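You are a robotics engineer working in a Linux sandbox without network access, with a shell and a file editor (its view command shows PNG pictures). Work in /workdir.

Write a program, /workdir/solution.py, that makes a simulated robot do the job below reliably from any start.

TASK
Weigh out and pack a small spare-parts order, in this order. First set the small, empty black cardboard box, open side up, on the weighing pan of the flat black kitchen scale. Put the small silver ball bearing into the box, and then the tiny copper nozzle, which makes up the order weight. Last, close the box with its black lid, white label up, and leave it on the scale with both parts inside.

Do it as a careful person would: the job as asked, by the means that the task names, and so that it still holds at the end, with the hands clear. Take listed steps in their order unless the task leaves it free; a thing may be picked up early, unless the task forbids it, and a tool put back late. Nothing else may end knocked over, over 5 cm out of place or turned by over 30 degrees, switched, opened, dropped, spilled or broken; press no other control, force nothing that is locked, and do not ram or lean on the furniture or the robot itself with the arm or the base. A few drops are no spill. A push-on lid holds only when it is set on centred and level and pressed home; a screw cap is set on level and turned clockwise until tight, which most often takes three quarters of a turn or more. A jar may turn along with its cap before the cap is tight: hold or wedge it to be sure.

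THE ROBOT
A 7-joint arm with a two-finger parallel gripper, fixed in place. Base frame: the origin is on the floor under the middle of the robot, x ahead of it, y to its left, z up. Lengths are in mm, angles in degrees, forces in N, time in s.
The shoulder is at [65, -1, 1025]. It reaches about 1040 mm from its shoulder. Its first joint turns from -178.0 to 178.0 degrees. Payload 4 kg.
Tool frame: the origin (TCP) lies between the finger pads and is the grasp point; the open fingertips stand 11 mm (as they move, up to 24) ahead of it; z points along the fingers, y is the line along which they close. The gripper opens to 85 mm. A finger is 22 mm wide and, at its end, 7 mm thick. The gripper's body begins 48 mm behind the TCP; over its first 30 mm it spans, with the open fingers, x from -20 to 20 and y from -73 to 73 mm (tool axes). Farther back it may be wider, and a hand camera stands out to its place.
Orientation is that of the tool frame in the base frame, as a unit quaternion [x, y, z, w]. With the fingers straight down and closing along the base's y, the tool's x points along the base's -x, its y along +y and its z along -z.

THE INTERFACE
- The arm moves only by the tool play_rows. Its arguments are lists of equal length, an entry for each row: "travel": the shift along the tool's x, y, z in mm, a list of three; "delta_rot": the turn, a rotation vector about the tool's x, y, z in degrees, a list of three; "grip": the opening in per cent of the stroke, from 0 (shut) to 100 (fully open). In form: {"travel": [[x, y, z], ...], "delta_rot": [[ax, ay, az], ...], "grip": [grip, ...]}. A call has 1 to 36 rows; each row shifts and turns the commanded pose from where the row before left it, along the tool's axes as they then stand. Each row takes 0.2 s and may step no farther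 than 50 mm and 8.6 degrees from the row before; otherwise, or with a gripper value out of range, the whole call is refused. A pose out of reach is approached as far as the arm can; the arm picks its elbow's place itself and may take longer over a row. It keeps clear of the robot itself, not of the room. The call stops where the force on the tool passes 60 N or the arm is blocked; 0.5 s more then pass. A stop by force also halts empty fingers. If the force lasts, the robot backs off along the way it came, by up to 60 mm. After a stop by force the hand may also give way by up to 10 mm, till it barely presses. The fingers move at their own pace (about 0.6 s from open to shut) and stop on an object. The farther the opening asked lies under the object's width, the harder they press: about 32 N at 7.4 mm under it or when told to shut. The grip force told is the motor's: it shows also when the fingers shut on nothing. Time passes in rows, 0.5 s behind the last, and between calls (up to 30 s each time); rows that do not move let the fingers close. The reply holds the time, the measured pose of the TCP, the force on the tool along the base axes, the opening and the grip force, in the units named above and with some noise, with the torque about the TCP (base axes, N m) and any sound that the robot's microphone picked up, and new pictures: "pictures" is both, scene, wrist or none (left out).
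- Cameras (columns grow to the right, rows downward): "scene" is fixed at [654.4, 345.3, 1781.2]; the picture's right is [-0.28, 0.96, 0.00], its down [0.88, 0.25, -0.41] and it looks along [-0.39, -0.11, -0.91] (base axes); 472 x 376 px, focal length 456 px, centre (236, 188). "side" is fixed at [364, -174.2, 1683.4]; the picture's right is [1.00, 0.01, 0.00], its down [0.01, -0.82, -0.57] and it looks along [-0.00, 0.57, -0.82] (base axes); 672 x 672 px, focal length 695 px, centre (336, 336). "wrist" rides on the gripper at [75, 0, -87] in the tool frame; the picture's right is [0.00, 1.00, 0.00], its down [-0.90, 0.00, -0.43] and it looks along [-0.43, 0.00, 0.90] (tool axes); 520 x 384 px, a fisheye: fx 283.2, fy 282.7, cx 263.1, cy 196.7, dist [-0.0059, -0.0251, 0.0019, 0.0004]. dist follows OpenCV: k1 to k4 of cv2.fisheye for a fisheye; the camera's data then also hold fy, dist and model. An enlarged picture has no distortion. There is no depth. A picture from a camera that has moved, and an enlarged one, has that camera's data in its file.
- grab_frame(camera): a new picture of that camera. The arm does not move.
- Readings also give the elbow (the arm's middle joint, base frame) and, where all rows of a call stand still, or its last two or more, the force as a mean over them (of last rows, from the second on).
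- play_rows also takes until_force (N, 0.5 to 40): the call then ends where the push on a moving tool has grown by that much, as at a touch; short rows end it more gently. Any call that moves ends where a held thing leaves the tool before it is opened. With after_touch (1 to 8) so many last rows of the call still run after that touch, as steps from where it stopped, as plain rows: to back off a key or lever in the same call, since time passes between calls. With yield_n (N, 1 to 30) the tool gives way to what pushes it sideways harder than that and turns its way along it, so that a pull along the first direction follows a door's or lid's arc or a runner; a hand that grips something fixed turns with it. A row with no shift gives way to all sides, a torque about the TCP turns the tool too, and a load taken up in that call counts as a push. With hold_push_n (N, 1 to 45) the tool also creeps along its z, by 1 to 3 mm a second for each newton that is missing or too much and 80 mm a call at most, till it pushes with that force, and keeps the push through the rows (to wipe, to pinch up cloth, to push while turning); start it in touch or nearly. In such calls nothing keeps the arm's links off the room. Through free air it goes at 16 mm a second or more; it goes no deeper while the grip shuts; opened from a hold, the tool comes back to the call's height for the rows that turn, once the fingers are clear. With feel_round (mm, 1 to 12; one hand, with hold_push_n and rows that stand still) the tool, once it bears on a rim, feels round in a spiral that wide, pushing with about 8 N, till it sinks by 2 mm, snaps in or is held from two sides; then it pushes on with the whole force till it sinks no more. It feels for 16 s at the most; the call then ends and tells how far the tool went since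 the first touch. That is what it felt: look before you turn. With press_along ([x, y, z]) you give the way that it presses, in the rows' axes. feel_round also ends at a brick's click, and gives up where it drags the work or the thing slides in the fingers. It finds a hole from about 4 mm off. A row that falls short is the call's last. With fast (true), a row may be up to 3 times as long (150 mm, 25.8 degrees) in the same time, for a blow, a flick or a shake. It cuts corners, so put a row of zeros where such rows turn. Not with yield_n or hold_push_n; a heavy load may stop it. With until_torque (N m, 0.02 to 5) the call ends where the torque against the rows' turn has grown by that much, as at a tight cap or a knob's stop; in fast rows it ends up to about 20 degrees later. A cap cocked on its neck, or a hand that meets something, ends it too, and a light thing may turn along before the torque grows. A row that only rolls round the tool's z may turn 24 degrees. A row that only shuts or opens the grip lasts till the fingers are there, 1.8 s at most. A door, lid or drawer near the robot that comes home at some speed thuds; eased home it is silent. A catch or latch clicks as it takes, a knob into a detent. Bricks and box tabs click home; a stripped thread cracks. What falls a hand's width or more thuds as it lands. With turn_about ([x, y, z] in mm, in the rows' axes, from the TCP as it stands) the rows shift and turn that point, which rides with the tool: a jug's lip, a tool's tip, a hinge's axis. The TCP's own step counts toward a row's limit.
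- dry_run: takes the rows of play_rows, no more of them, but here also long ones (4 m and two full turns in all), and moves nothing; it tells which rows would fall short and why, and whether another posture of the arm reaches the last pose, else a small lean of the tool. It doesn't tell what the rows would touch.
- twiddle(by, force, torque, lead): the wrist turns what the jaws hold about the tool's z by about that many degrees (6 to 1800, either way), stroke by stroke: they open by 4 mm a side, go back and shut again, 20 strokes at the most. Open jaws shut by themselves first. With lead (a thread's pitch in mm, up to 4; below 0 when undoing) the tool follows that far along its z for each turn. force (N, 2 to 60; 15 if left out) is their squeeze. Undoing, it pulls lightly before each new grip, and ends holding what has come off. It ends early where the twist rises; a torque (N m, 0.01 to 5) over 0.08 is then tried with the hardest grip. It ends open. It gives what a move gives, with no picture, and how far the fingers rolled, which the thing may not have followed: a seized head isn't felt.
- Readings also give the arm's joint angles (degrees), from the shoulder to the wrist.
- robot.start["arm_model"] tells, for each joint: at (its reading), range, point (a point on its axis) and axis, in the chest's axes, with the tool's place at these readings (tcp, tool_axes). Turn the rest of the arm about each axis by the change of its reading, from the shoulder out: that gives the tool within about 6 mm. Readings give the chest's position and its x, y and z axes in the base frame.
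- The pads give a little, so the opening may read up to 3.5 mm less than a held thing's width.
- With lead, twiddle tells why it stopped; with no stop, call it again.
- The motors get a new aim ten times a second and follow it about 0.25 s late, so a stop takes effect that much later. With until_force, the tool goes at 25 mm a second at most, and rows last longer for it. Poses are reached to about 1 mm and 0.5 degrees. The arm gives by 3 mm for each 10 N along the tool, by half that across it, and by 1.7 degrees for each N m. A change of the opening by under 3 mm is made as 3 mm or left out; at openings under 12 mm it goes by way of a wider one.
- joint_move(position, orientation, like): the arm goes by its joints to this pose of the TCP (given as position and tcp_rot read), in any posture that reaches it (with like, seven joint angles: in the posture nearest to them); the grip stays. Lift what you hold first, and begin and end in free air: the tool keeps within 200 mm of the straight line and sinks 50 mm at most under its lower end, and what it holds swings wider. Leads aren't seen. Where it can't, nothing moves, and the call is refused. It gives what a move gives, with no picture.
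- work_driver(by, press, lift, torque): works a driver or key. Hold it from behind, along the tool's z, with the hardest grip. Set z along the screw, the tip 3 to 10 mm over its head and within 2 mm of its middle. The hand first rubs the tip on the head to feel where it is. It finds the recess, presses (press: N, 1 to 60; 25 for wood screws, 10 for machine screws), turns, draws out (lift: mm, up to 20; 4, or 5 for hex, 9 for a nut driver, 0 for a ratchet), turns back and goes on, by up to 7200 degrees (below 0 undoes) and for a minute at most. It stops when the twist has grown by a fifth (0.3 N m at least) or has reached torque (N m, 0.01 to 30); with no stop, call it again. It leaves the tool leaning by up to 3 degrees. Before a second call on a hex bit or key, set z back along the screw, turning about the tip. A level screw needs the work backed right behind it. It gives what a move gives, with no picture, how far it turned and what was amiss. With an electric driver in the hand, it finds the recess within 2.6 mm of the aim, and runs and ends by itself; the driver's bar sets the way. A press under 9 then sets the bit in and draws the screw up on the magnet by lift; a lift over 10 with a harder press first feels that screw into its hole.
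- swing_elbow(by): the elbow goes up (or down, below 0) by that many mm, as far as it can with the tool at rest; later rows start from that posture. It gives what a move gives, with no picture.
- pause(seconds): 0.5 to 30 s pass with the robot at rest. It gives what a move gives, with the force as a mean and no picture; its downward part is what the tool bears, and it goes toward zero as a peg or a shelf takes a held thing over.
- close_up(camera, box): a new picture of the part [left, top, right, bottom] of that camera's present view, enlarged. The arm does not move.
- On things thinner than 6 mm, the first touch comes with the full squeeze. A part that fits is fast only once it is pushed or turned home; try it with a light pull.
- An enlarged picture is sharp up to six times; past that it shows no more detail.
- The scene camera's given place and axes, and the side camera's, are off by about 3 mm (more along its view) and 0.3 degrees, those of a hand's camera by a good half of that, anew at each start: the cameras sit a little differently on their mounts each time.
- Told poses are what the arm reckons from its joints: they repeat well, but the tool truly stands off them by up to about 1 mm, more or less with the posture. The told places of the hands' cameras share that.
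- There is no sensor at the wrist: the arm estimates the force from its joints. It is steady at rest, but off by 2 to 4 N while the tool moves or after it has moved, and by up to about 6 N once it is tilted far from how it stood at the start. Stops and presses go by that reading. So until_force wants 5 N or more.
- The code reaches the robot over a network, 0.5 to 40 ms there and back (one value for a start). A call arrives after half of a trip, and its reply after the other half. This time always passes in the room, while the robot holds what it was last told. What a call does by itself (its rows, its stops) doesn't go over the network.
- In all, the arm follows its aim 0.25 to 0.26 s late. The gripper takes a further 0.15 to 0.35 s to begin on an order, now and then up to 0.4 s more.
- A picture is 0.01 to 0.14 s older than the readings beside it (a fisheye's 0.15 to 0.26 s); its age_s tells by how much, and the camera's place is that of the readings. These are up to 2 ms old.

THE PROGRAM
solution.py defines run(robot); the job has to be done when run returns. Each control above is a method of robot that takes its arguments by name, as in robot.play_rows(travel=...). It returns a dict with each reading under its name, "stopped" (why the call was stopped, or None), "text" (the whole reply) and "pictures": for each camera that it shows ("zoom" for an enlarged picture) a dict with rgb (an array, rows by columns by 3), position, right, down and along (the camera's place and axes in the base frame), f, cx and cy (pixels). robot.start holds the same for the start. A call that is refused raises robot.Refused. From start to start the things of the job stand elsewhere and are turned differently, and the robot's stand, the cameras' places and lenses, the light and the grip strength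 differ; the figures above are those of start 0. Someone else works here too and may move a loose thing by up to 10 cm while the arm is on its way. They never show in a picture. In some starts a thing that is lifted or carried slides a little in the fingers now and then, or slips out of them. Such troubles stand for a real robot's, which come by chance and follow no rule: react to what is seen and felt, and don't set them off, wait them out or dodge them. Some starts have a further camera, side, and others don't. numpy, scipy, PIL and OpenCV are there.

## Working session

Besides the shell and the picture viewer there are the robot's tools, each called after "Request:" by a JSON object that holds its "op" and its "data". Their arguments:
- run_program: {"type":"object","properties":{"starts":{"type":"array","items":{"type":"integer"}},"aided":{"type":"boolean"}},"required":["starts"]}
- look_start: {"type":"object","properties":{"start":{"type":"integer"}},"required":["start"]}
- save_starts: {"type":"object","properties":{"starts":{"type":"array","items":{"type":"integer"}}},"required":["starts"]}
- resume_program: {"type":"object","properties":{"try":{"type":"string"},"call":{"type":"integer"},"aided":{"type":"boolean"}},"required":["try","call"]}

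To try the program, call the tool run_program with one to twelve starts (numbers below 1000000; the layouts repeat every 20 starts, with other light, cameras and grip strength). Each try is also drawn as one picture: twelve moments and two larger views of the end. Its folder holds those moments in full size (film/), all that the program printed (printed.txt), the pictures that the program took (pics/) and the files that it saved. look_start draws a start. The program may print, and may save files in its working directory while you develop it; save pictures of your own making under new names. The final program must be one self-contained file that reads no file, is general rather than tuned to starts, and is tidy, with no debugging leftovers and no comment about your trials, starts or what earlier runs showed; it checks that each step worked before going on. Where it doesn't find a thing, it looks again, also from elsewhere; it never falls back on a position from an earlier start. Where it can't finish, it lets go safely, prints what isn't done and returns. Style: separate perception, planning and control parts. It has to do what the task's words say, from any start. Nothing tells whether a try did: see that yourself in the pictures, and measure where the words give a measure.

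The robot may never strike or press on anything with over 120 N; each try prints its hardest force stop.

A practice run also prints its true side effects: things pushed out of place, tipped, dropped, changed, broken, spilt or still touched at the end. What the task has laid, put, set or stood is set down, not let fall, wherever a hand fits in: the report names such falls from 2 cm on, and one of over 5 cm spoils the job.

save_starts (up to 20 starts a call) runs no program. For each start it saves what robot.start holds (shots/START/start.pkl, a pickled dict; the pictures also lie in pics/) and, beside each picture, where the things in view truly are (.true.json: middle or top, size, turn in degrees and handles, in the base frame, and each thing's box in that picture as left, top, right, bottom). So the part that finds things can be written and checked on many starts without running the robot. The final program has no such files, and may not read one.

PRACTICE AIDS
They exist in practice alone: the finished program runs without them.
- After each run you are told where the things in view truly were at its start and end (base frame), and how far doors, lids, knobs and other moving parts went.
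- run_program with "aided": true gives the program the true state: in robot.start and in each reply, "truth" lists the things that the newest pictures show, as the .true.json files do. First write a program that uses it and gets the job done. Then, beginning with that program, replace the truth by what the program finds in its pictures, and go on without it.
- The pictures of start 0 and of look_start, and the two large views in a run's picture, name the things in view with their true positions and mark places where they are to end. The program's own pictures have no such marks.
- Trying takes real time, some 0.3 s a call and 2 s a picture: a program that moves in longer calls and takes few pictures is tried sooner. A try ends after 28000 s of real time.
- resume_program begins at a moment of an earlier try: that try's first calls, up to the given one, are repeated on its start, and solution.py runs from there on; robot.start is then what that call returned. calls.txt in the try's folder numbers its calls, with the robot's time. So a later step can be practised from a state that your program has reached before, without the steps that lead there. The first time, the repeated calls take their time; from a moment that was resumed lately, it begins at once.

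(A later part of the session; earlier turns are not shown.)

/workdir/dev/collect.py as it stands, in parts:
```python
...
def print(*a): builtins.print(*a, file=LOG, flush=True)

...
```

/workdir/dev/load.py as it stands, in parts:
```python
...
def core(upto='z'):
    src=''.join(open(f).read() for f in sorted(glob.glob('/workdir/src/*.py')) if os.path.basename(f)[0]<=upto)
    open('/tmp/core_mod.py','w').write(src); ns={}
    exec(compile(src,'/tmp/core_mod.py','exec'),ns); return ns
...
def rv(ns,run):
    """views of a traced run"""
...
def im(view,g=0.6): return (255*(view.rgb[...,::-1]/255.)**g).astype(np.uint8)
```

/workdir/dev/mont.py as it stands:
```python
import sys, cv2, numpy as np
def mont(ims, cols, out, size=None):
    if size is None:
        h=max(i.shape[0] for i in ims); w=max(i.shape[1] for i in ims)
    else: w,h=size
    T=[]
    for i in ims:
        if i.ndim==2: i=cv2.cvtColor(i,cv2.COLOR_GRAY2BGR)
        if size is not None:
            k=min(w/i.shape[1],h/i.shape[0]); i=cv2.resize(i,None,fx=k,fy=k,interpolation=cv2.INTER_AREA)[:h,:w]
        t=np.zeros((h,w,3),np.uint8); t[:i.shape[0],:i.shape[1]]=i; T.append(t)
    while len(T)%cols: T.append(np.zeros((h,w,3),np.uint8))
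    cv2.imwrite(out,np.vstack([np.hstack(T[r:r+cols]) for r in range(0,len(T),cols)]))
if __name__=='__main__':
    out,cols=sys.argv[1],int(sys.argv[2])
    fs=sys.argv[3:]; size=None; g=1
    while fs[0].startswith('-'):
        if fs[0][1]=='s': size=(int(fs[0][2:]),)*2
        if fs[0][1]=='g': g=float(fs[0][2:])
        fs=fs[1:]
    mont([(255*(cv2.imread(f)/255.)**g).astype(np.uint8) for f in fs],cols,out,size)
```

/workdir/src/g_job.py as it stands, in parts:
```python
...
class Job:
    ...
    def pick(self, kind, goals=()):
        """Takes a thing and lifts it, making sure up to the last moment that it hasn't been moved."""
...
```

Request:
{"op": "run_program", "data": {"starts": [2,3,11,14,15,16,17,1], "aided": true}}

```text
start 2: the program ran to its end; ended at 193 s after 164 calls; force stops 0; side effects: none; picture: runs/014_start2/film.png
truly, at the start (base frame, mm): nozzle box middle [543.0, 83.0, 887.0], turned -39.0 degrees; kitchen scale pan top [409.0, 437.0, 898.0], turned -45.0 degrees; ball bearing middle [605.0, 322.0, 883.0], turned 165.0 degrees; copper nozzle middle [245.0, 334.0, 886.0], turned -156.0 degrees; nozzle box lid middle [409.0, 164.0, 886.0], turned 74.0 degrees; kitchen scale tare button middle [374.0, 325.0, 899.0], slid to -0.0 (shut 0.0, open 2.0)
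truly, at the end (base frame, mm): nozzle box middle [407.0, 440.0, 905.0], turned 43.0 degrees; kitchen scale pan top [409.0, 437.0, 898.0], turned -45.0 degrees; ball bearing middle [408.0, 435.0, 903.0], turned -92.0 degrees; copper nozzle middle [416.0, 451.0, 906.0], turned -16.0 degrees; nozzle box lid middle [407.0, 441.0, 908.0], turned 43.0 degrees; kitchen scale middle [396.0, 424.0, 889.0], turned -45.0 degrees; kitchen scale tare button middle [374.0, 325.0, 899.0], slid to -0.0 (shut 0.0, open 2.0); frame corner screw middle [317.0, 631.0, 902.0], turned to 0.0 degrees (shut 0.0, open 1440.0); frame corner middle [354.0, 637.0, 889.0], turned -45.0 degrees; steel parts dish middle [686.0, 424.0, 901.0], turned -45.0 degrees; orange test cube middle [665.0, 573.0, 890.0], turned 5.0 degrees; white test cube middle [706.0, 550.0, 890.0], turned -20.0 degrees; blue test cube middle [724.0, 509.0, 890.0], turned -45.0 degrees; glass wash jar middle [226.0, 750.0, 925.0], turned -45.0 degrees; filament dryer dial middle [477.0, 802.0, 923.0], turned to 0.0 degrees (shut 0.0, open 180.0); spares case latch middle [768.0, 230.0, 965.0], slid to 0.0 (shut 0.0, open 26.0)
truly, parts that move: kitchen scale tare button slides from 0 (shut) to 2 (open) mm: -0 at the start, -0 to -0 on the way, -0 at the end; spares case latch slides from 0 (shut) to 26 (open) mm: 0 at the start, 0 to 0 on the way, 0 at the end; spares case lid turns from 0 (shut) to 96 (open) degrees: -0 at the start, -0 to -0 on the way, -0 at the end; frame corner screw turns from 0 (shut) to 1440 (open) degrees: 0 at the start, 0 to 0 on the way, 0 at the end; filament dryer dial turns from 0 (shut) to 180 (open) degrees: 0 at the start, 0 to 0 on the way, 0 at the end
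Trying again: injected ('nozzle', 'box', -5, -30, 0).
Trying again: the lid has moved.
Done: the box stands closed on the scale with the bearing and the nozzle in it.

start 3: the program ran to its end; ended at 175 s after 147 calls; force stops 0; side effects: none; picture: runs/014_start3/film.png
truly, at the start (base frame, mm): nozzle box middle [486.0, 372.0, 887.0], turned 155.0 degrees; kitchen scale pan top [444.0, 543.0, 898.0], turned -45.0 degrees; ball bearing middle [515.0, 310.0, 883.0], turned -47.0 degrees; copper nozzle middle [558.0, 501.0, 886.0], turned -29.0 degrees; nozzle box lid middle [616.0, 256.0, 886.0], turned 81.0 degrees; kitchen scale tare button middle [409.0, 431.0, 899.0], slid to -0.0 (shut 0.0, open 2.0); kitchen scale middle [431.0, 531.0, 889.0], turned -45.0 degrees
truly, at the end (base frame, mm): nozzle box middle [446.0, 546.0, 905.0], turned -135.0 degrees; kitchen scale pan top [444.0, 543.0, 898.0], turned -45.0 degrees; ball bearing middle [447.0, 541.0, 903.0], turned 56.0 degrees; copper nozzle middle [449.0, 558.0, 906.0], turned 97.0 degrees; nozzle box lid middle [446.0, 546.0, 908.0], turned 45.0 degrees; kitchen scale middle [431.0, 531.0, 889.0], turned -45.0 degrees; kitchen scale tare button middle [409.0, 431.0, 899.0], slid to -0.0 (shut 0.0, open 2.0); frame corner screw middle [352.0, 737.0, 902.0], turned to 0.0 degrees (shut 0.0, open 1440.0); frame corner middle [389.0, 744.0, 889.0], turned -45.0 degrees; steel parts dish middle [721.0, 531.0, 901.0], turned -45.0 degrees; orange test cube middle [700.0, 679.0, 890.0], turned 5.0 degrees; white test cube middle [741.0, 656.0, 890.0], turned -20.0 degrees; blue test cube middle [759.0, 615.0, 890.0], turned -45.0 degrees; glass wash jar middle [261.0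, 856.0, 925.0], turned -45.0 degrees; filament dryer dial middle [512.0, 908.0, 923.0], turned to 0.0 degrees (shut 0.0, open 180.0); spares case latch middle [803.0, 337.0, 965.0], slid to 0.0 (shut 0.0, open 26.0)
truly, parts that move: kitchen scale tare button slides from 0 (shut) to 2 (open) mm: -0 at the start, -0 to -0 on the way, -0 at the end; spares case lid turns from 0 (shut) to 96 (open) degrees: -0 at the start, -0 to -0 on the way, -0 at the end; spares case latch slides from 0 (shut) to 26 (open) mm: 0 at the start, 0 to 0 on the way, 0 at the end; frame corner screw turns from 0 (shut) to 1440 (open) degrees: 0 at the start, 0 to 0 on the way, 0 at the end; filament dryer dial turns from 0 (shut) to 180 (open) degrees: 0 at the start, 0 to 0 on the way, 0 at the end
Trying again: injected ('nozzle', 'bearing', 3, 3, 0).
Done: the box stands closed on the scale with the bearing and the nozzle in it.

start 11: the program ran to its end; ended at 128 s after 112 calls; force stops 0; side effects: none; picture: runs/014_start11/film.png
truly, at the start (base frame, mm): nozzle box middle [586.0, 282.0, 887.0], turned -180.0 degrees; kitchen scale pan top [408.0, 579.0, 898.0], turned -45.0 degrees; ball bearing middle [647.0, 316.0, 883.0], turned 146.0 degrees; copper nozzle middle [239.0, 475.0, 886.0], turned -58.0 degrees; nozzle box lid middle [635.0, 211.0, 886.0], turned -151.0 degrees; kitchen scale tare button middle [374.0, 466.0, 899.0], slid to -0.0 (shut 0.0, open 2.0); kitchen scale middle [396.0, 566.0, 889.0], turned -45.0 degrees
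truly, at the end (base frame, mm): nozzle box middle [409.0, 581.0, 905.0], turned -135.0 degrees; kitchen scale pan top [408.0, 579.0, 898.0], turned -45.0 degrees; ball bearing middle [384.0, 556.0, 909.0], turned -176.0 degrees; copper nozzle middle [239.0, 475.0, 886.0], turned -58.0 degrees; nozzle box lid middle [635.0, 211.0, 886.0], turned -151.0 degrees
truly, parts that move: kitchen scale tare button slides from 0 (shut) to 2 (open) mm: -0 at the start, -0 to -0 on the way, -0 at the end; spares case latch slides from 0 (shut) to 26 (open) mm: 0 at the start, 0 to 0 on the way, 0 at the end; spares case lid turns from 0 (shut) to 96 (open) degrees: -0 at the start, -0 to -0 on the way, -0 at the end; frame corner screw turns from 0 (shut) to 1440 (open) degrees: 0 at the start, 0 to 0 on the way, 0 at the end; filament dryer dial turns from 0 (shut) to 180 (open) degrees: 0 at the start, 0 to 0 on the way, 0 at the end; printer door turns from 0 (shut) to 100 (open) degrees: 57.1 at the start, 57.1 to 57.1 on the way, 57.1 at the end
Trying again: injected ('bearing', 'box', -33, 0, 0).
Trying again: the arm fell short.
The hand could not be taken clear: the arm fell short.
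Not done: the bearing is not in the box, and the box is open (the arm fell short).

start 14: the program ran to its end; ended at 185 s after 155 calls; force stops 0; side effects: none; picture: runs/014_start14/film.png
truly, at the start (base frame, mm): nozzle box middle [548.0, 572.0, 887.0], turned 87.0 degrees; kitchen scale pan top [409.0, 508.0, 898.0], turned -45.0 degrees; ball bearing middle [527.0, 212.0, 883.0], turned 37.0 degrees; copper nozzle middle [496.0, 275.0, 886.0], turned 168.0 degrees; nozzle box lid middle [641.0, 42.0, 886.0], turned -68.0 degrees; kitchen scale tare button middle [374.0, 395.0, 899.0], slid to -0.0 (shut 0.0, open 2.0); kitchen scale middle [396.0, 495.0, 889.0], turned -45.0 degrees; frame corner screw middle [317.0, 702.0, 902.0], turned to 0.0 degrees (shut 0.0, open 1440.0)
truly, at the end (base frame, mm): nozzle box middle [406.0, 509.0, 905.0], turned 45.0 degrees; kitchen scale pan top [409.0, 508.0, 898.0], turned -45.0 degrees; ball bearing middle [408.0, 505.0, 903.0], turned 143.0 degrees; copper nozzle middle [414.0, 522.0, 906.0], turned -178.0 degrees; nozzle box lid middle [406.0, 509.0, 908.0], turned -135.0 degrees; kitchen scale middle [396.0, 495.0, 889.0], turned -45.0 degrees; kitchen scale tare button middle [374.0, 395.0, 899.0], slid to -0.0 (shut 0.0, open 2.0); frame corner screw middle [317.0, 702.0, 902.0], turned to 0.0 degrees (shut 0.0, open 1440.0); frame corner middle [354.0, 708.0, 889.0], turned -45.0 degrees; steel parts dish middle [686.0, 495.0, 901.0], turned -45.0 degrees; orange test cube middle [664.0, 644.0, 890.0], turned 5.0 degrees; white test cube middle [705.0, 621.0, 890.0], turned -20.0 degrees; blue test cube middle [724.0, 580.0, 890.0], turned -45.0 degrees; glass wash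 jar middle [226.0, 820.0, 925.0], turned -45.0 degrees; spares case latch middle [768.0, 301.0, 965.0], slid to 0.0 (shut 0.0, open 26.0); filament dryer dial middle [476.0, 873.0, 923.0], turned to 0.0 degrees (shut 0.0, open 180.0)
truly, parts that move: kitchen scale tare button slides from 0 (shut) to 2 (open) mm: -0 at the start, -0 to -0 on the way, -0 at the end; frame corner screw turns from 0 (shut) to 1440 (open) degrees: 0 at the start, 0 to 0 on the way, 0 at the end; spares case latch slides from 0 (shut) to 26 (open) mm: 0 at the start, 0 to 0 on the way, 0 at the end; spares case lid turns from 0 (shut) to 96 (open) degrees: -0 at the start, -0 to -0 on the way, -0 at the end; filament dryer dial turns from 0 (shut) to 180 (open) degrees: 0 at the start, 0 to 0 on the way, 0 at the end
Trying again: injected ('box', 'scale', 10, -92, 20).
Done: the box stands closed on the scale with the bearing and the nozzle in it.

start 15: the program ran to its end; ended at 195 s after 166 calls; force stops 0; side effects: none; picture: runs/014_start15/film.png
truly, at the start (base frame, mm): nozzle box middle [441.0, 320.0, 887.0], turned -54.0 degrees; kitchen scale pan top [409.0, 508.0, 898.0], turned -45.0 degrees; ball bearing middle [568.0, 437.0, 883.0], turned 65.0 degrees; copper nozzle middle [576.0, 298.0, 886.0], turned -69.0 degrees; nozzle box lid middle [558.0, 241.0, 886.0], turned 68.0 degrees; kitchen scale tare button middle [374.0, 395.0, 899.0], slid to -0.0 (shut 0.0, open 2.0); kitchen scale middle [396.0, 495.0, 889.0], turned -45.0 degrees
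truly, at the end (base frame, mm): nozzle box middle [405.0, 509.0, 905.0], turned -135.0 degrees; kitchen scale pan top [409.0, 508.0, 898.0], turned -45.0 degrees; ball bearing middle [405.0, 503.0, 903.0], turned -160.0 degrees; copper nozzle middle [414.0, 519.0, 906.0], turned -69.0 degrees; nozzle box lid middle [405.0, 509.0, 908.0], turned 45.0 degrees; kitchen scale middle [396.0, 495.0, 889.0], turned -45.0 degrees; kitchen scale tare button middle [374.0, 395.0, 899.0], slid to -0.0 (shut 0.0, open 2.0); frame corner screw middle [317.0, 702.0, 902.0], turned to 0.0 degrees (shut 0.0, open 1440.0); frame corner middle [354.0, 708.0, 889.0], turned -45.0 degrees; steel parts dish middle [686.0, 495.0, 901.0], turned -45.0 degrees; orange test cube middle [664.0, 644.0, 890.0], turned 5.0 degrees; white test cube middle [705.0, 621.0, 890.0], turned -20.0 degrees; blue test cube middle [724.0, 580.0, 890.0], turned -45.0 degrees; glass wash jar middle [226.0, 820.0, 925.0], turned -45.0 degrees; filament dryer dial middle [476.0, 873.0, 923.0], turned to 0.0 degrees (shut 0.0, open 180.0); spares case latch middle [768.0, 301.0, 965.0], slid to 0.0 (shut 0.0, open 26.0)
truly, parts that move: kitchen scale tare button slides from 0 (shut) to 2 (open) mm: -0 at the start, -0 to -0 on the way, -0 at the end; spares case latch slides from 0 (shut) to 26 (open) mm: 0 at the start, 0 to 0 on the way, 0 at the end; spares case lid turns from 0 (shut) to 96 (open) degrees: -0 at the start, -0 to -0 on the way, -0 at the end; frame corner screw turns from 0 (shut) to 1440 (open) degrees: 0 at the start, 0 to 0 on the way, 0 at the end; filament dryer dial turns from 0 (shut) to 180 (open) degrees: 0 at the start, 0 to 0 on the way, 0 at the end
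Trying again: injected ('box', 'scale', -30, -88, 50).
Trying again: stopped in row 1: the held thing left the tool; the commanded pose is now the measured one.
Done: the box stands closed on the scale with the bearing and the nozzle in it.

start 16: the program ran to its end; ended at 141 s after 125 calls; force stops 0; side effects: none; picture: runs/014_start16/film.png
truly, at the start (base frame, mm): nozzle box middle [553.0, 392.0, 887.0], turned 161.0 degrees; kitchen scale pan top [373.0, 472.0, 898.0], turned -45.0 degrees; ball bearing middle [597.0, 339.0, 883.0], turned -130.0 degrees; copper nozzle middle [503.0, 146.0, 886.0], turned 160.0 degrees; nozzle box lid middle [264.0, 320.0, 886.0], turned 1.0 degrees; kitchen scale tare button middle [339.0, 360.0, 899.0], slid to -0.0 (shut 0.0, open 2.0); kitchen scale middle [361.0, 460.0, 889.0], turned -45.0 degrees
truly, at the end (base frame, mm): nozzle box middle [375.0, 477.0, 905.0], turned -135.0 degrees; kitchen scale pan top [373.0, 472.0, 898.0], turned -45.0 degrees; ball bearing middle [375.0, 471.0, 903.0], turned -25.0 degrees; copper nozzle middle [375.0, 471.0, 907.0], turned 132.0 degrees; nozzle box lid middle [264.0, 320.0, 886.0], turned 1.0 degrees; kitchen scale middle [361.0, 460.0, 889.0], turned -45.0 degrees; kitchen scale tare button middle [339.0, 360.0, 899.0], slid to -0.0 (shut 0.0, open 2.0); frame corner screw middle [281.0, 666.0, 902.0], turned to 0.0 degrees (shut 0.0, open 1440.0); frame corner middle [319.0, 673.0, 889.0], turned -45.0 degrees; steel parts dish middle [651.0, 460.0, 901.0], turned -45.0 degrees; orange test cube middle [629.0, 608.0, 890.0], turned 5.0 degrees; glass wash jar middle [191.0, 785.0, 925.0], turned -45.0 degrees; filament dryer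 cord middle [614.0, 742.0, 891.0]; filament dryer dial middle [441.0, 837.0, 923.0], turned to 0.0 degrees (shut 0.0, open 180.0); spares case latch middle [733.0, 266.0, 965.0], slid to 0.0 (shut 0.0, open 26.0); filament dryer plug middle [631.0, 800.0, 925.0], turned 45.0 degrees
truly, parts that move: kitchen scale tare button slides from 0 (shut) to 2 (open) mm: -0 at the start, -0 to -0 on the way, -0 at the end; spares case latch slides from 0 (shut) to 26 (open) mm: 0 at the start, 0 to 0 on the way, 0 at the end; spares case lid turns from 0 (shut) to 96 (open) degrees: -0 at the start, -0 to -0 on the way, -0 at the end; frame corner screw turns from 0 (shut) to 1440 (open) degrees: 0 at the start, 0 to 0 on the way, 0 at the end; filament dryer dial turns from 0 (shut) to 180 (open) degrees: 0 at the start, 0 to 0 on the way, 0 at the end; printer door turns from 0 (shut) to 100 (open) degrees: 57.1 at the start, 57.1 to 57.1 on the way, 57.1 at the end; printer menu dial turns from 0 (shut) to 240 (open) degrees: 0 at the start, 0 to 0 on the way, 0 at the end
Trying again: injected ('nozzle', 'bearing', 0, 0, 0).
Trying again: the fingers missed the nozzle.
Trying again: the fingers missed the nozzle.
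Not done: the nozzle is not in the box, and the box is open (stopped in row 3: the held thing left the tool; the commanded pose is now the measured one).

start 17: the program ran to its end; ended at 232 s after 227 calls; force stops 0; side effects: none; picture: runs/014_start17/film.png
truly, at the start (base frame, mm): nozzle box middle [533.0, 393.0, 887.0], turned -21.0 degrees; kitchen scale pan top [444.0, 543.0, 898.0], turned -45.0 degrees; ball bearing middle [467.0, 376.0, 883.0], turned 96.0 degrees; copper nozzle middle [623.0, 227.0, 886.0], turned -137.0 degrees; nozzle box lid middle [598.0, 180.0, 886.0], turned 40.0 degrees
truly, at the end (base frame, mm): nozzle box middle [442.0, 543.0, 905.0], turned 45.0 degrees; kitchen scale pan top [444.0, 543.0, 898.0], turned -45.0 degrees; ball bearing middle [443.0, 538.0, 903.0], turned -175.0 degrees; copper nozzle middle [430.0, 557.0, 919.0], turned -119.0 degrees; nozzle box lid middle [598.0, 180.0, 886.0], turned 40.0 degrees; kitchen scale middle [431.0, 531.0, 889.0], turned -45.0 degrees; kitchen scale tare button middle [409.0, 431.0, 899.0], slid to -0.0 (shut 0.0, open 2.0); frame corner middle [389.0, 744.0, 889.0], turned -45.0 degrees; steel parts dish middle [721.0, 531.0, 901.0], turned -45.0 degrees; orange test cube middle [700.0, 679.0, 890.0], turned 5.0 degrees; glass wash jar middle [261.0, 856.0, 925.0], turned -45.0 degrees; white test cube middle [741.0, 656.0, 890.0], turned -20.0 degrees; blue test cube middle [759.0, 615.0, 890.0], turned -45.0 degrees; filament dryer cord middle [684.0, 813.0, 891.0]; filament dryer plug middle [701.0, 871.0, 925.0], turned 45.0 degrees; spares case latch middle [803.0, 337.0, 965.0], slid to 0.0 (shut 0.0, open 26.0)
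truly, parts that move: spares case latch slides from 0 (shut) to 26 (open) mm: 0 at the start, 0 to 0 on the way, 0 at the end; spares case lid turns from 0 (shut) to 96 (open) degrees: -0 at the start, -0 to -0 on the way, -0 at the end; kitchen scale tare button slides from 0 (shut) to 2 (open) mm: -0 at the start, -0 to -0 on the way, -0 at the end; frame corner screw turns from 0 (shut) to 1440 (open) degrees: 0 at the start, 0 to 0 on the way, 0 at the end
Trying again: the box has moved.
Trying again: injected ('nozzle', 'box', 0, 19, 0).
Trying again: the nozzle has moved.
Trying again: the nozzle has moved.
Trying again: the nozzle has moved.
Trying again: the nozzle has moved.
Trying again: the nozzle has moved.
Trying again: the nozzle has moved.
Trying again: the nozzle has moved.
Trying again: the nozzle has moved.
Trying again: the nozzle has moved.
Trying again: the nozzle has moved.
Trying again: the nozzle has moved.
Not done: the nozzle is not in the box, and the box is open (too many setbacks).

start 1: the program ran to its end; ended at 178 s after 159 calls; force stops 0; side effects: none; picture: runs/014_start1/film.png
truly, at the start (base frame, mm): nozzle box middle [477.0, 169.0, 887.0], turned -19.0 degrees; kitchen scale pan top [444.0, 473.0, 898.0], turned -45.0 degrees; ball bearing middle [622.0, 144.0, 883.0], turned -8.0 degrees; copper nozzle middle [550.0, 231.0, 886.0], turned -136.0 degrees; nozzle box lid middle [369.0, 276.0, 886.0], turned 32.0 degrees; kitchen scale tare button middle [409.0, 360.0, 899.0], slid to -0.0 (shut 0.0, open 2.0); kitchen scale middle [431.0, 460.0, 889.0], turned -45.0 degrees
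truly, at the end (base frame, mm): nozzle box middle [444.0, 471.0, 905.0], turned 45.0 degrees; kitchen scale pan top [444.0, 473.0, 898.0], turned -45.0 degrees; ball bearing middle [446.0, 465.0, 903.0], turned 110.0 degrees; copper nozzle middle [453.0, 482.0, 906.0], turned -133.0 degrees; nozzle box lid middle [445.0, 472.0, 908.0], turned 45.0 degrees; kitchen scale middle [431.0, 460.0, 889.0], turned -45.0 degrees; kitchen scale tare button middle [409.0, 360.0, 899.0], slid to -0.0 (shut 0.0, open 2.0); frame corner screw middle [352.0, 666.0, 902.0], turned to 0.0 degrees (shut 0.0, open 1440.0); frame corner middle [390.0, 673.0, 889.0], turned -45.0 degrees; steel parts dish middle [721.0, 460.0, 901.0], turned -45.0 degrees; orange test cube middle [700.0, 608.0, 890.0], turned 5.0 degrees; white test cube middle [741.0, 586.0, 890.0], turned -20.0 degrees; blue test cube middle [759.0, 545.0, 890.0], turned -45.0 degrees; glass wash jar middle [261.0, 785.0, 925.0], turned -45.0 degrees; spares case latch middle [803.0, 266.0, 965.0], slid to 0.0 (shut 0.0, open 26.0); filament dryer dial middle [512.0, 837.0, 923.0], turned to 0.0 degrees (shut 0.0, open 180.0)
truly, parts that move: kitchen scale tare button slides from 0 (shut) to 2 (open) mm: -0 at the start, -0 to -0 on the way, -0 at the end; spares case latch slides from 0 (shut) to 26 (open) mm: 0 at the start, 0 to 0 on the way, 0 at the end; spares case lid turns from 0 (shut) to 96 (open) degrees: -0 at the start, -0 to -0 on the way, -0 at the end; frame corner screw turns from 0 (shut) to 1440 (open) degrees: 0 at the start, 0 to 0 on the way, 0 at the end; filament dryer dial turns from 0 (shut) to 180 (open) degrees: 0 at the start, 0 to 0 on the way, 0 at the end
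Trying again: the box has moved.
Trying again: injected ('box', 'scale', 20, -82, 0).
Done: the box stands closed on the scale with the bearing and the nozzle in it.
```

```bash
cd /workdir; grep PEAK runs/014_*/log.txt; awk '/INJECTED/{f=1} f' runs/014_start11/log.txt | grep -v '^fit_box' | cut -c1-240 | tail -22
```

```text
runs/014_start1/log.txt:PEAK_MB 218 CPU 27
runs/014_start11/log.txt:PEAK_MB 221 CPU 17
runs/014_start14/log.txt:PEAK_MB 216 CPU 27
runs/014_start15/log.txt:PEAK_MB 221 CPU 30
runs/014_start16/log.txt:PEAK_MB 210 CPU 19
runs/014_start17/log.txt:PEAK_MB 275 CPU 42
runs/014_start2/log.txt:PEAK_MB 219 CPU 28
runs/014_start3/log.txt:PEAK_MB 210 CPU 25
   #84 joint n0 [343.1 -237.8 1179.2 y-39.8 t25.5] w85.2/0.2 F[1.1, 0.3, -2.7] j3=-4.9 j4=96.9 t102.0  
   #85 play_ n2 [343.2 -237.9 1179.2 y-40.3 t25.6] w85.2/0.0 F[1.5, -0.2, -2.4] j3=-5.2 j4=96.9 t102.9  
   #86 play_ n2 [343.2 -237.8 1179.3 y-40.3 t25.6] w85.2/0.1 F[1.4, -0.2, -2.3] j3=-5.2 j4=96.9 t103.9  
   #88 play_ n5 [465.6 -341.1 1178.7 y-40.3 t25.5] w85.2/0.0 F[1.3, 0.5, -2.0] j3=-5.4 j4=74.7 t105.4  
   #90 play_ n6 [572.1 -137.2 1178.9 y-15.2 t25.4] w85.2/0.1 F[1.6, 0.3, -1.7] j3=-15.1 j4=74.2 t107.3  
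   #92 play_ n5 [417.6 -96.2 1179.0 y-15.3 t25.4] w85.2/0.1 F[1.9, 0.2, -2.1] j3=-14.5 j4=96.5 t108.9  
   #94 play_ n6 [425.3 64.3 1179.2 y9.7 t25.4] w85.2/0.0 F[1.2, 0.2, -2.0] j3=-24.2 j4=96.1 t110.8  
   #96 play_ n5 [582.9 91.9 1178.8 y9.7 t25.3] w85.2/0.1 F[2.9, -0.2, -1.4] j3=-31.0 j4=73.6 t112.4  
   #98 play_ n6 [495.6 303.9 1179.2 y34.8 t25.3] w85.2/0.1 F[1.9, -1.4, -0.7] j3=-41.5 j4=73.2 t114.3  
   #100 play_ n5 [364.3 212.7 1179.5 y34.7 t25.4] w85.2/0.0 F[1.8, -0.8, -0.8] j3=-32.6 j4=95.8 t115.9  
   #102 play_ n6 [246.3 321.0 1179.0 y60.1 t25.6] w85.2/0.0 F[1.7, 0.2, -1.0] j3=-36.9 j4=95.9 t117.7  
   #104 play_ n5 [327.3 459.3 1178.8 y60.0 t25.5] w85.2/0.1 F[2.1, 0.1, -1.5] j3=-50.6 j4=73.3 t119.2  
   #106 play_ n6 [105.8 528.1 1178.9 y84.8 t25.2] w85.2/0.1 F[2.7, -0.5, -1.2] j3=-55.9 j4=73.0 t121.0  
   #108 play_ n5 [91.8 369.0 1179.6 y84.8 t25.4] w85.2/0.1 F[2.4, 0.1, -1.3] j3=-124.8 j4=95.4 t123.8  
   #110 play_ n6 [-14.4 354.8 1179.2 y101.4 t24.7] w85.2/0.1 F[1.0, 0.3, -0.9] j3=-132.2 j4=95.7 t126.3  ['out of reach, approached as far as the arm can: row 4 (row 4: the arm would meet the robot']
locate( bearing) RAISED Setback the arm fell short TRUE [384.0, 556.0, 909.0] y-176.0 t49 foot895.0
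pick( bearing) RAISED Setback the arm fell short TRUE [384.0, 556.0, 909.0] y-176.0 t49 foot895.0
   #111 play_ n4 [-13.9 355.1 1179.1 y101.3 t24.6] w85.2/0.1 F[0.6, 0.3, -0.8] j3=-132.2 j4=95.7 t127.1  ['out of reach, approached as far as the arm can: row 1 (row 1: the arm would meet the robot']
let_go() RAISED Setback the arm fell short
   #112 play_ n4 [-13.9 355.1 1179.2 y101.3 t24.6] w85.2/0.1 F[0.6, 0.3, -0.8] j3=-132.2 j4=95.7 t127.8  ['out of reach, approached as far as the arm can: row 1 (row 1: the arm would meet the robot']
let_go() RAISED Setback the arm fell short
PEAK_MB 221 CPU 17
```

```bash
cd /workdir; awk '/INJECTED/{f=1} f' runs/014_start16/log.txt | grep -v '^fit_box\|close n0' | cut -c1-220 | tail -42
```

```text
plan_grip(nozzle [376.0 467.2 905.5 y-158.9 t0.0] arr(2803, 3) 897.32 () False ()) -> grip[1.3 -4.8 28.1 y105.0 t0.0]w8.0 0.0s TRUE [377.0, 467.0, 907.0] y129.0 t6 foot900.0
   #96 play_ n18 [373.2 471.5 976.6 y-53.9 t0.1] w20.0/0.0 F[-1.2, 0.1, 1.4] j3=3.4 j4=64.8 t112.3  
confirm( nozzle V38 [376.0 467.2 905.5 y-158.9 t0.0]) -> [377.3 465.7 905.5 y-158.9 t0.0] 0.0s TRUE [377.0, 467.0, 907.0] y129.0 t6 foot900.0
   #98 play_ n3 [374.6 469.7 954.5 y-53.9 t0.1] w20.0/0.0 F[-1.5, 2.8, 1.6] j3=3.4 j4=67.6 t113.5  
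   #99 play_ n2 [374.7 469.7 953.3 y-53.7 t0.1] w20.0/0.1 F[-1.8, 1.8, 1.8] j3=3.4 j4=67.7 t114.3  
   #100 play_ n5 [374.1 469.9 933.0 y-53.7 t0.2] w20.0/0.0 F[-1.5, 1.1, 3.0] j3=3.4 j4=69.8 t115.8  
confirm( nozzle V39 [377.3 465.7 905.5 y-158.9 t0.0]) -> [377.9 464.7 905.5 y-158.9 t0.0] 0.0s TRUE [377.0, 467.0, 907.0] y129.0 t6 foot900.0
   #102 play_ n2 [374.9 469.2 932.9 y-53.7 t0.1] w20.0/0.1 F[-0.7, 0.6, 1.8] j3=3.4 j4=69.9 t116.8  
   #103 play_ n2 [374.4 468.4 934.1 y-53.7 t0.1] w20.0/0.1 F[-1.0, 1.0, 1.1] j3=3.4 j4=70.1 t117.7  
   #104 play_ n2 [375.6 468.9 934.0 y-54.3 t0.5] w20.0/0.1 F[-0.5, -0.6, 0.8] j3=3.8 j4=69.8 t118.6  
   #105 play_ n1 [375.9 468.9 934.4 y-54.4 t0.5] w2.0/0.6 F[0.8, 1.6, 1.7] j3=3.8 j4=69.7 t119.7  
pick( nozzle) RAISED Setback the fingers missed the nozzle TRUE [377.0, 468.0, 907.0] y132.0 t7 foot900.0
   #106 play_ n4 [375.4 468.9 975.8 y-54.3 t0.3] w2.0/0.1 F[-0.7, 0.8, -1.1] j3=4.0 j4=65.2 t121.0  
let_go() -> None 0.0s
   #107 play_ n18 [359.0 446.8 1028.8 y56.0 t25.8] w85.2/0.1 F[-1.3, 0.7, 0.3] j3=-22.3 j4=96.7 t125.1  
find( box V40 [375.7 471.9 896.5] 16 True) -> 0.96[375.7 472.6 897.3 y45.0 t0.0] 0.2s TRUE [376.0, 472.0, 905.0] y-136.0 t0 foot898.0
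find( box V41 [375.7 472.6 897.3] 12) -> 1.00[375.8 472.5 896.9 y44.5 t0.0] 0.7s TRUE [376.0, 472.0, 905.0] y-136.0 t0 foot898.0
locate( box) -> ([375.8 472.5 896.9 y44.5 t0.0],V40) 0.9s TRUE [376.0, 472.0, 905.0] y-136.0 t0 foot898.0
find_scale( V40 [360.1 460.6 879.3] 110) -> True 0.2s
contents( V42 [375.8 472.5 896.9 y44.5 t0.0]) -> {bearing[376.8 467.2 898.9 y44.5 t0.0],nozzle[376.8 467.2 898.9 y122.7 t0.0]} 0.0s
next_step() -> <lambda> 1.2s
   #111 play_ n2 [359.4 442.7 1028.7 y55.8 t25.8] w85.2/0.0 F[-1.5, 0.3, 0.0] j3=-22.4 j4=97.3 t127.2  
find( nozzle V43 [376.2 467.2 897.3] 16 True) -> 1.00[377.4 467.8 897.3 y-139.3 t0.0] 0.0s TRUE [377.0, 467.0, 907.0] y132.0 t6 foot900.0
find( nozzle V44 [377.4 467.8 897.3] 12) -> 1.00[377.2 467.8 897.3 y86.0 t0.0] 0.0s TRUE [377.0, 467.0, 907.0] y132.0 t6 foot900.0
locate( nozzle) -> ([377.2 467.8 897.3 y86.0 t0.0],V43) 0.1s TRUE [377.0, 467.0, 907.0] y132.0 t6 foot900.0
is_lying(V45 (879.32,0.48,0.21) [377.1 467.8 905.9 y86.0 t0.0]) -> False 0.0s
plan_grip(nozzle [377.1 467.8 905.9 y86.0 t0.0] arr(2789, 3) 897.32 () False ([373.1 471.3 933.6 y-53.9 t0.0])) -> grip[-1.3 -4.8 28.1 y75.0 t0.0]w8.0 0.1s TRUE [377.0, 467.0, 907.0] y132.0 t6 foot900.0
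   #115 play_ n18 [382.6 466.4 975.6 y160.5 t0.2] w19.5/0.1 F[-0.9, 0.4, 1.4] j3=-42.3 j4=63.4 t131.5  
confirm( nozzle V46 [377.1 467.8 905.9 y86.0 t0.0]) -> [376.2 468.7 905.9 y86.0 t0.0] 0.0s TRUE [377.0, 467.0, 907.0] y132.0 t6 foot900.0
   #117 play_ n3 [381.3 466.7 953.8 y160.5 t0.2] w19.5/0.2 F[-0.8, -0.1, 1.2] j3=-41.9 j4=66.1 t132.7  
   #118 play_ n5 [381.1 467.0 936.5 y160.7 t0.3] w19.5/0.4 F[-1.6, 1.1, 7.9] j3=-41.4 j4=67.9 t134.2  
confirm( nozzle V47 [376.2 468.7 905.9 y86.0 t0.0]) -> [374.3 468.2 905.9 y86.0 t0.0] 0.0s TRUE [377.0, 467.0, 907.0] y132.0 t6 foot900.0
   #120 play_ n2 [380.9 466.9 936.5 y160.5 t0.3] w19.5/0.1 F[-0.3, 1.9, 7.3] j3=-41.4 j4=68.2 t135.1  
   #121 play_ n2 [380.1 466.0 936.1 y160.9 t0.3] w20.0/0.2 F[2.2, 1.0, 10.5] j3=-41.7 j4=68.9 t136.0  
   #122 play_ n2 [379.4 466.2 936.2 y160.9 t0.4] w20.0/0.9 F[2.7, 0.1, 11.6] j3=-43.0 j4=69.0 t136.9  
   #123 play_ n1 [377.7 466.6 936.2 y160.9 t0.2] w0.0/24.0 F[-0.1, -3.0, 11.1] j3=-43.0 j4=68.9 t138.6  
pick( nozzle) RAISED Setback the fingers missed the nozzle TRUE [375.0, 471.0, 907.0] y132.0 t6 foot900.0
   #124 play_ n4 [377.0 466.4 964.9 y161.0 t0.2] w2.0/0.1 F[-0.6, -1.1, -1.0] j3=-43.6 j4=65.3 t139.5 stopped in row 3: the held thing left the tool; th 
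let_go() RAISED Setback stopped in row 3: the held thing left the tool; the commanded pose is now the measured one
   #125 play_ n4 [376.2 466.6 1007.2 y161.0 t0.3] w2.0/0.1 F[-1.3, 0.1, -0.6] j3=-43.9 j4=59.8 t140.8  
let_go() -> None 0.0s
PEAK_MB 210 CPU 19
```

```bash
cd /workdir; for r in runs/01[1234]_start*; do grep -o 'j3=[-0-9.]*' $r/log.txt | cut -d= -f2 | sort -g | sed -n '1p;$p' | tr '\n' ' '; echo -n "| "; done; echo; tail -12 runs/014_start11/calls.txt | cut -c1-200; python3 - <<'E'
import re,glob,numpy as np
for r in sorted(glob.glob('/workdir/runs/01[0-4]_start*')):
    L=open(r+'/log.txt').read().split('\n'); d=None
    for l in L:
        m=re.match(r'   #(\d+) \S+ n(\d+) \[(\S+) (\S+) (\S+) .* w(\S+)/(\S+) .* t([\d.]+) ',l)
        if l.startswith('pick(') and 'RAISED' not in l: d=0; name=l.split()[1]; t0=t
        if 'INJECTED' in l: d=None
        if m:
            p=np.array(list(map(float,m.group(3,4,5)))); t=float(m.group(8))
            if d is not None:
                d+=np.linalg.norm(p-q)
                if float(m.group(7))<2:
                    if int(m.group(2))>1: print(r[-11:],name,'dist',round(d),'time',round(t-t0,1))
                    d=None
            q=p
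E
```

```text
-43.9 -3.7 | -33.3 -4.5 | -34.8 29.5 | -33.6 5.7 | -33.7 -1.5 | -33.1 -4.0 | -34.1 10.5 | -34.1 -1.3 | -31.2 17.0 | -37.0 -2.7 | -37.7 -4.6 | -44.5 -4.6 | -32.8 -4.4 | -48.6 5.6 | -44.9 -1.8 | -31.5 7.1 | -34.0 -3.7 | -32.4 -3.4 | -39.8 0.0 | -35.6 -6.8 | -35.1 -3.4 | -34.4 4.7 | -40.2 -3.2 | -33.5 -4.2 | -34.1 12.0 | -39.8 -3.5 | -132.2 -4.5 | -34.7 1.4 | -37.4 -0.5 | -43.9 4.0 | -41.1 11.5 | -38.6 21.3 | -32.4 -3.3 | 
101 115.9 s close_up
102 117.7 s play_rows
103 117.7 s close_up
104 119.2 s play_rows
105 119.2 s close_up
106 121.0 s play_rows
107 121.0 s close_up
108 123.8 s play_rows
109 123.8 s close_up
110 126.3 s play_rows
111 127.1 s play_rows
112 127.8 s play_rows
011_start12 bearing) dist 296 time 5.5
011_start12 bearing) dist 171 time 5.8
011_start12 lid dist 125 time 2.8
/011_start6 bearing) dist 348 time 5.4
/011_start9 bearing) dist 413 time 5.7
/011_start9 lid dist 255 time 3.5
012_start13 bearing) dist 164 time 3.1
013_start11 box dist 131 time 2.5
013_start11 bearing) dist 312 time 4.8
```

```bash
cd /workdir; awk '/INJECTED/{f=1} f' runs/014_start11/log.txt | grep -v '^fit_box\|   #' | cut -c1-200 | head -12; cd dev; python3 - <<'E'
from load import *
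ns=core(); V=rv(ns,'014_start11')
import re
L=open('/workdir/runs/014_start11/log.txt').read().split('INJECTED')[1]
ids=sorted(set(map(int,re.findall(r' V(\d+)',L))))[:4]; print(ids)
ims=[cv2.resize(im(V[i]),(500,500)) for i in ids]
cv2.imwrite('/workdir/v/a.png',np.hstack(ims))
E
```

```text
INJECTED ('bearing', 'box', -33, 0, 0)
bring_to_box( plan) RAISED Setback injected ('bearing', 'box', -33, 0, 0) TRUE [409.0, 581.0, 905.0] y-135.0 t0 foot898.0
let_go() -> None 0.0s
find( box V22 [407.7 578.6 896.5] 16 True) -> 0.96[409.8 581.5 897.1 y45.0 t0.0] 0.2s TRUE [409.0, 581.0, 905.0] y-135.0 t0 foot898.0
find( box V23 [409.8 581.5 897.1] 12) -> 1.00[409.8 580.9 896.9 y45.2 t0.0] 0.4s TRUE [409.0, 581.0, 905.0] y-135.0 t0 foot898.0
locate( box) -> ([409.8 580.9 896.9 y45.2 t0.0],V22) 0.7s TRUE [409.0, 581.0, 905.0] y-135.0 t0 foot898.0
find_scale( V22 [394.9 565.5 879.1] 110) -> True 0.2s
contents( V24 [409.8 580.9 896.9 y45.2 t0.0]) -> {} 0.0s
next_step() -> <lambda> 0.9s
find( bearing V25 [384.1 554.6 920.9] 16 True) -> None 0.0s TRUE [384.0, 556.0, 909.0] y-176.0 t49 foot895.0
find( bearing V25 [384.1 554.6 920.9] 120 True) -> None 0.1s TRUE [384.0, 556.0, 909.0] y-176.0 t49 foot895.0
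find( bearing V32 [407.6 578.2 897.1] 16 True) -> None 0.0s TRUE [384.0, 556.0, 909.0] y-176.0 t49 foot895.0
[22, 23, 24, 25]
```

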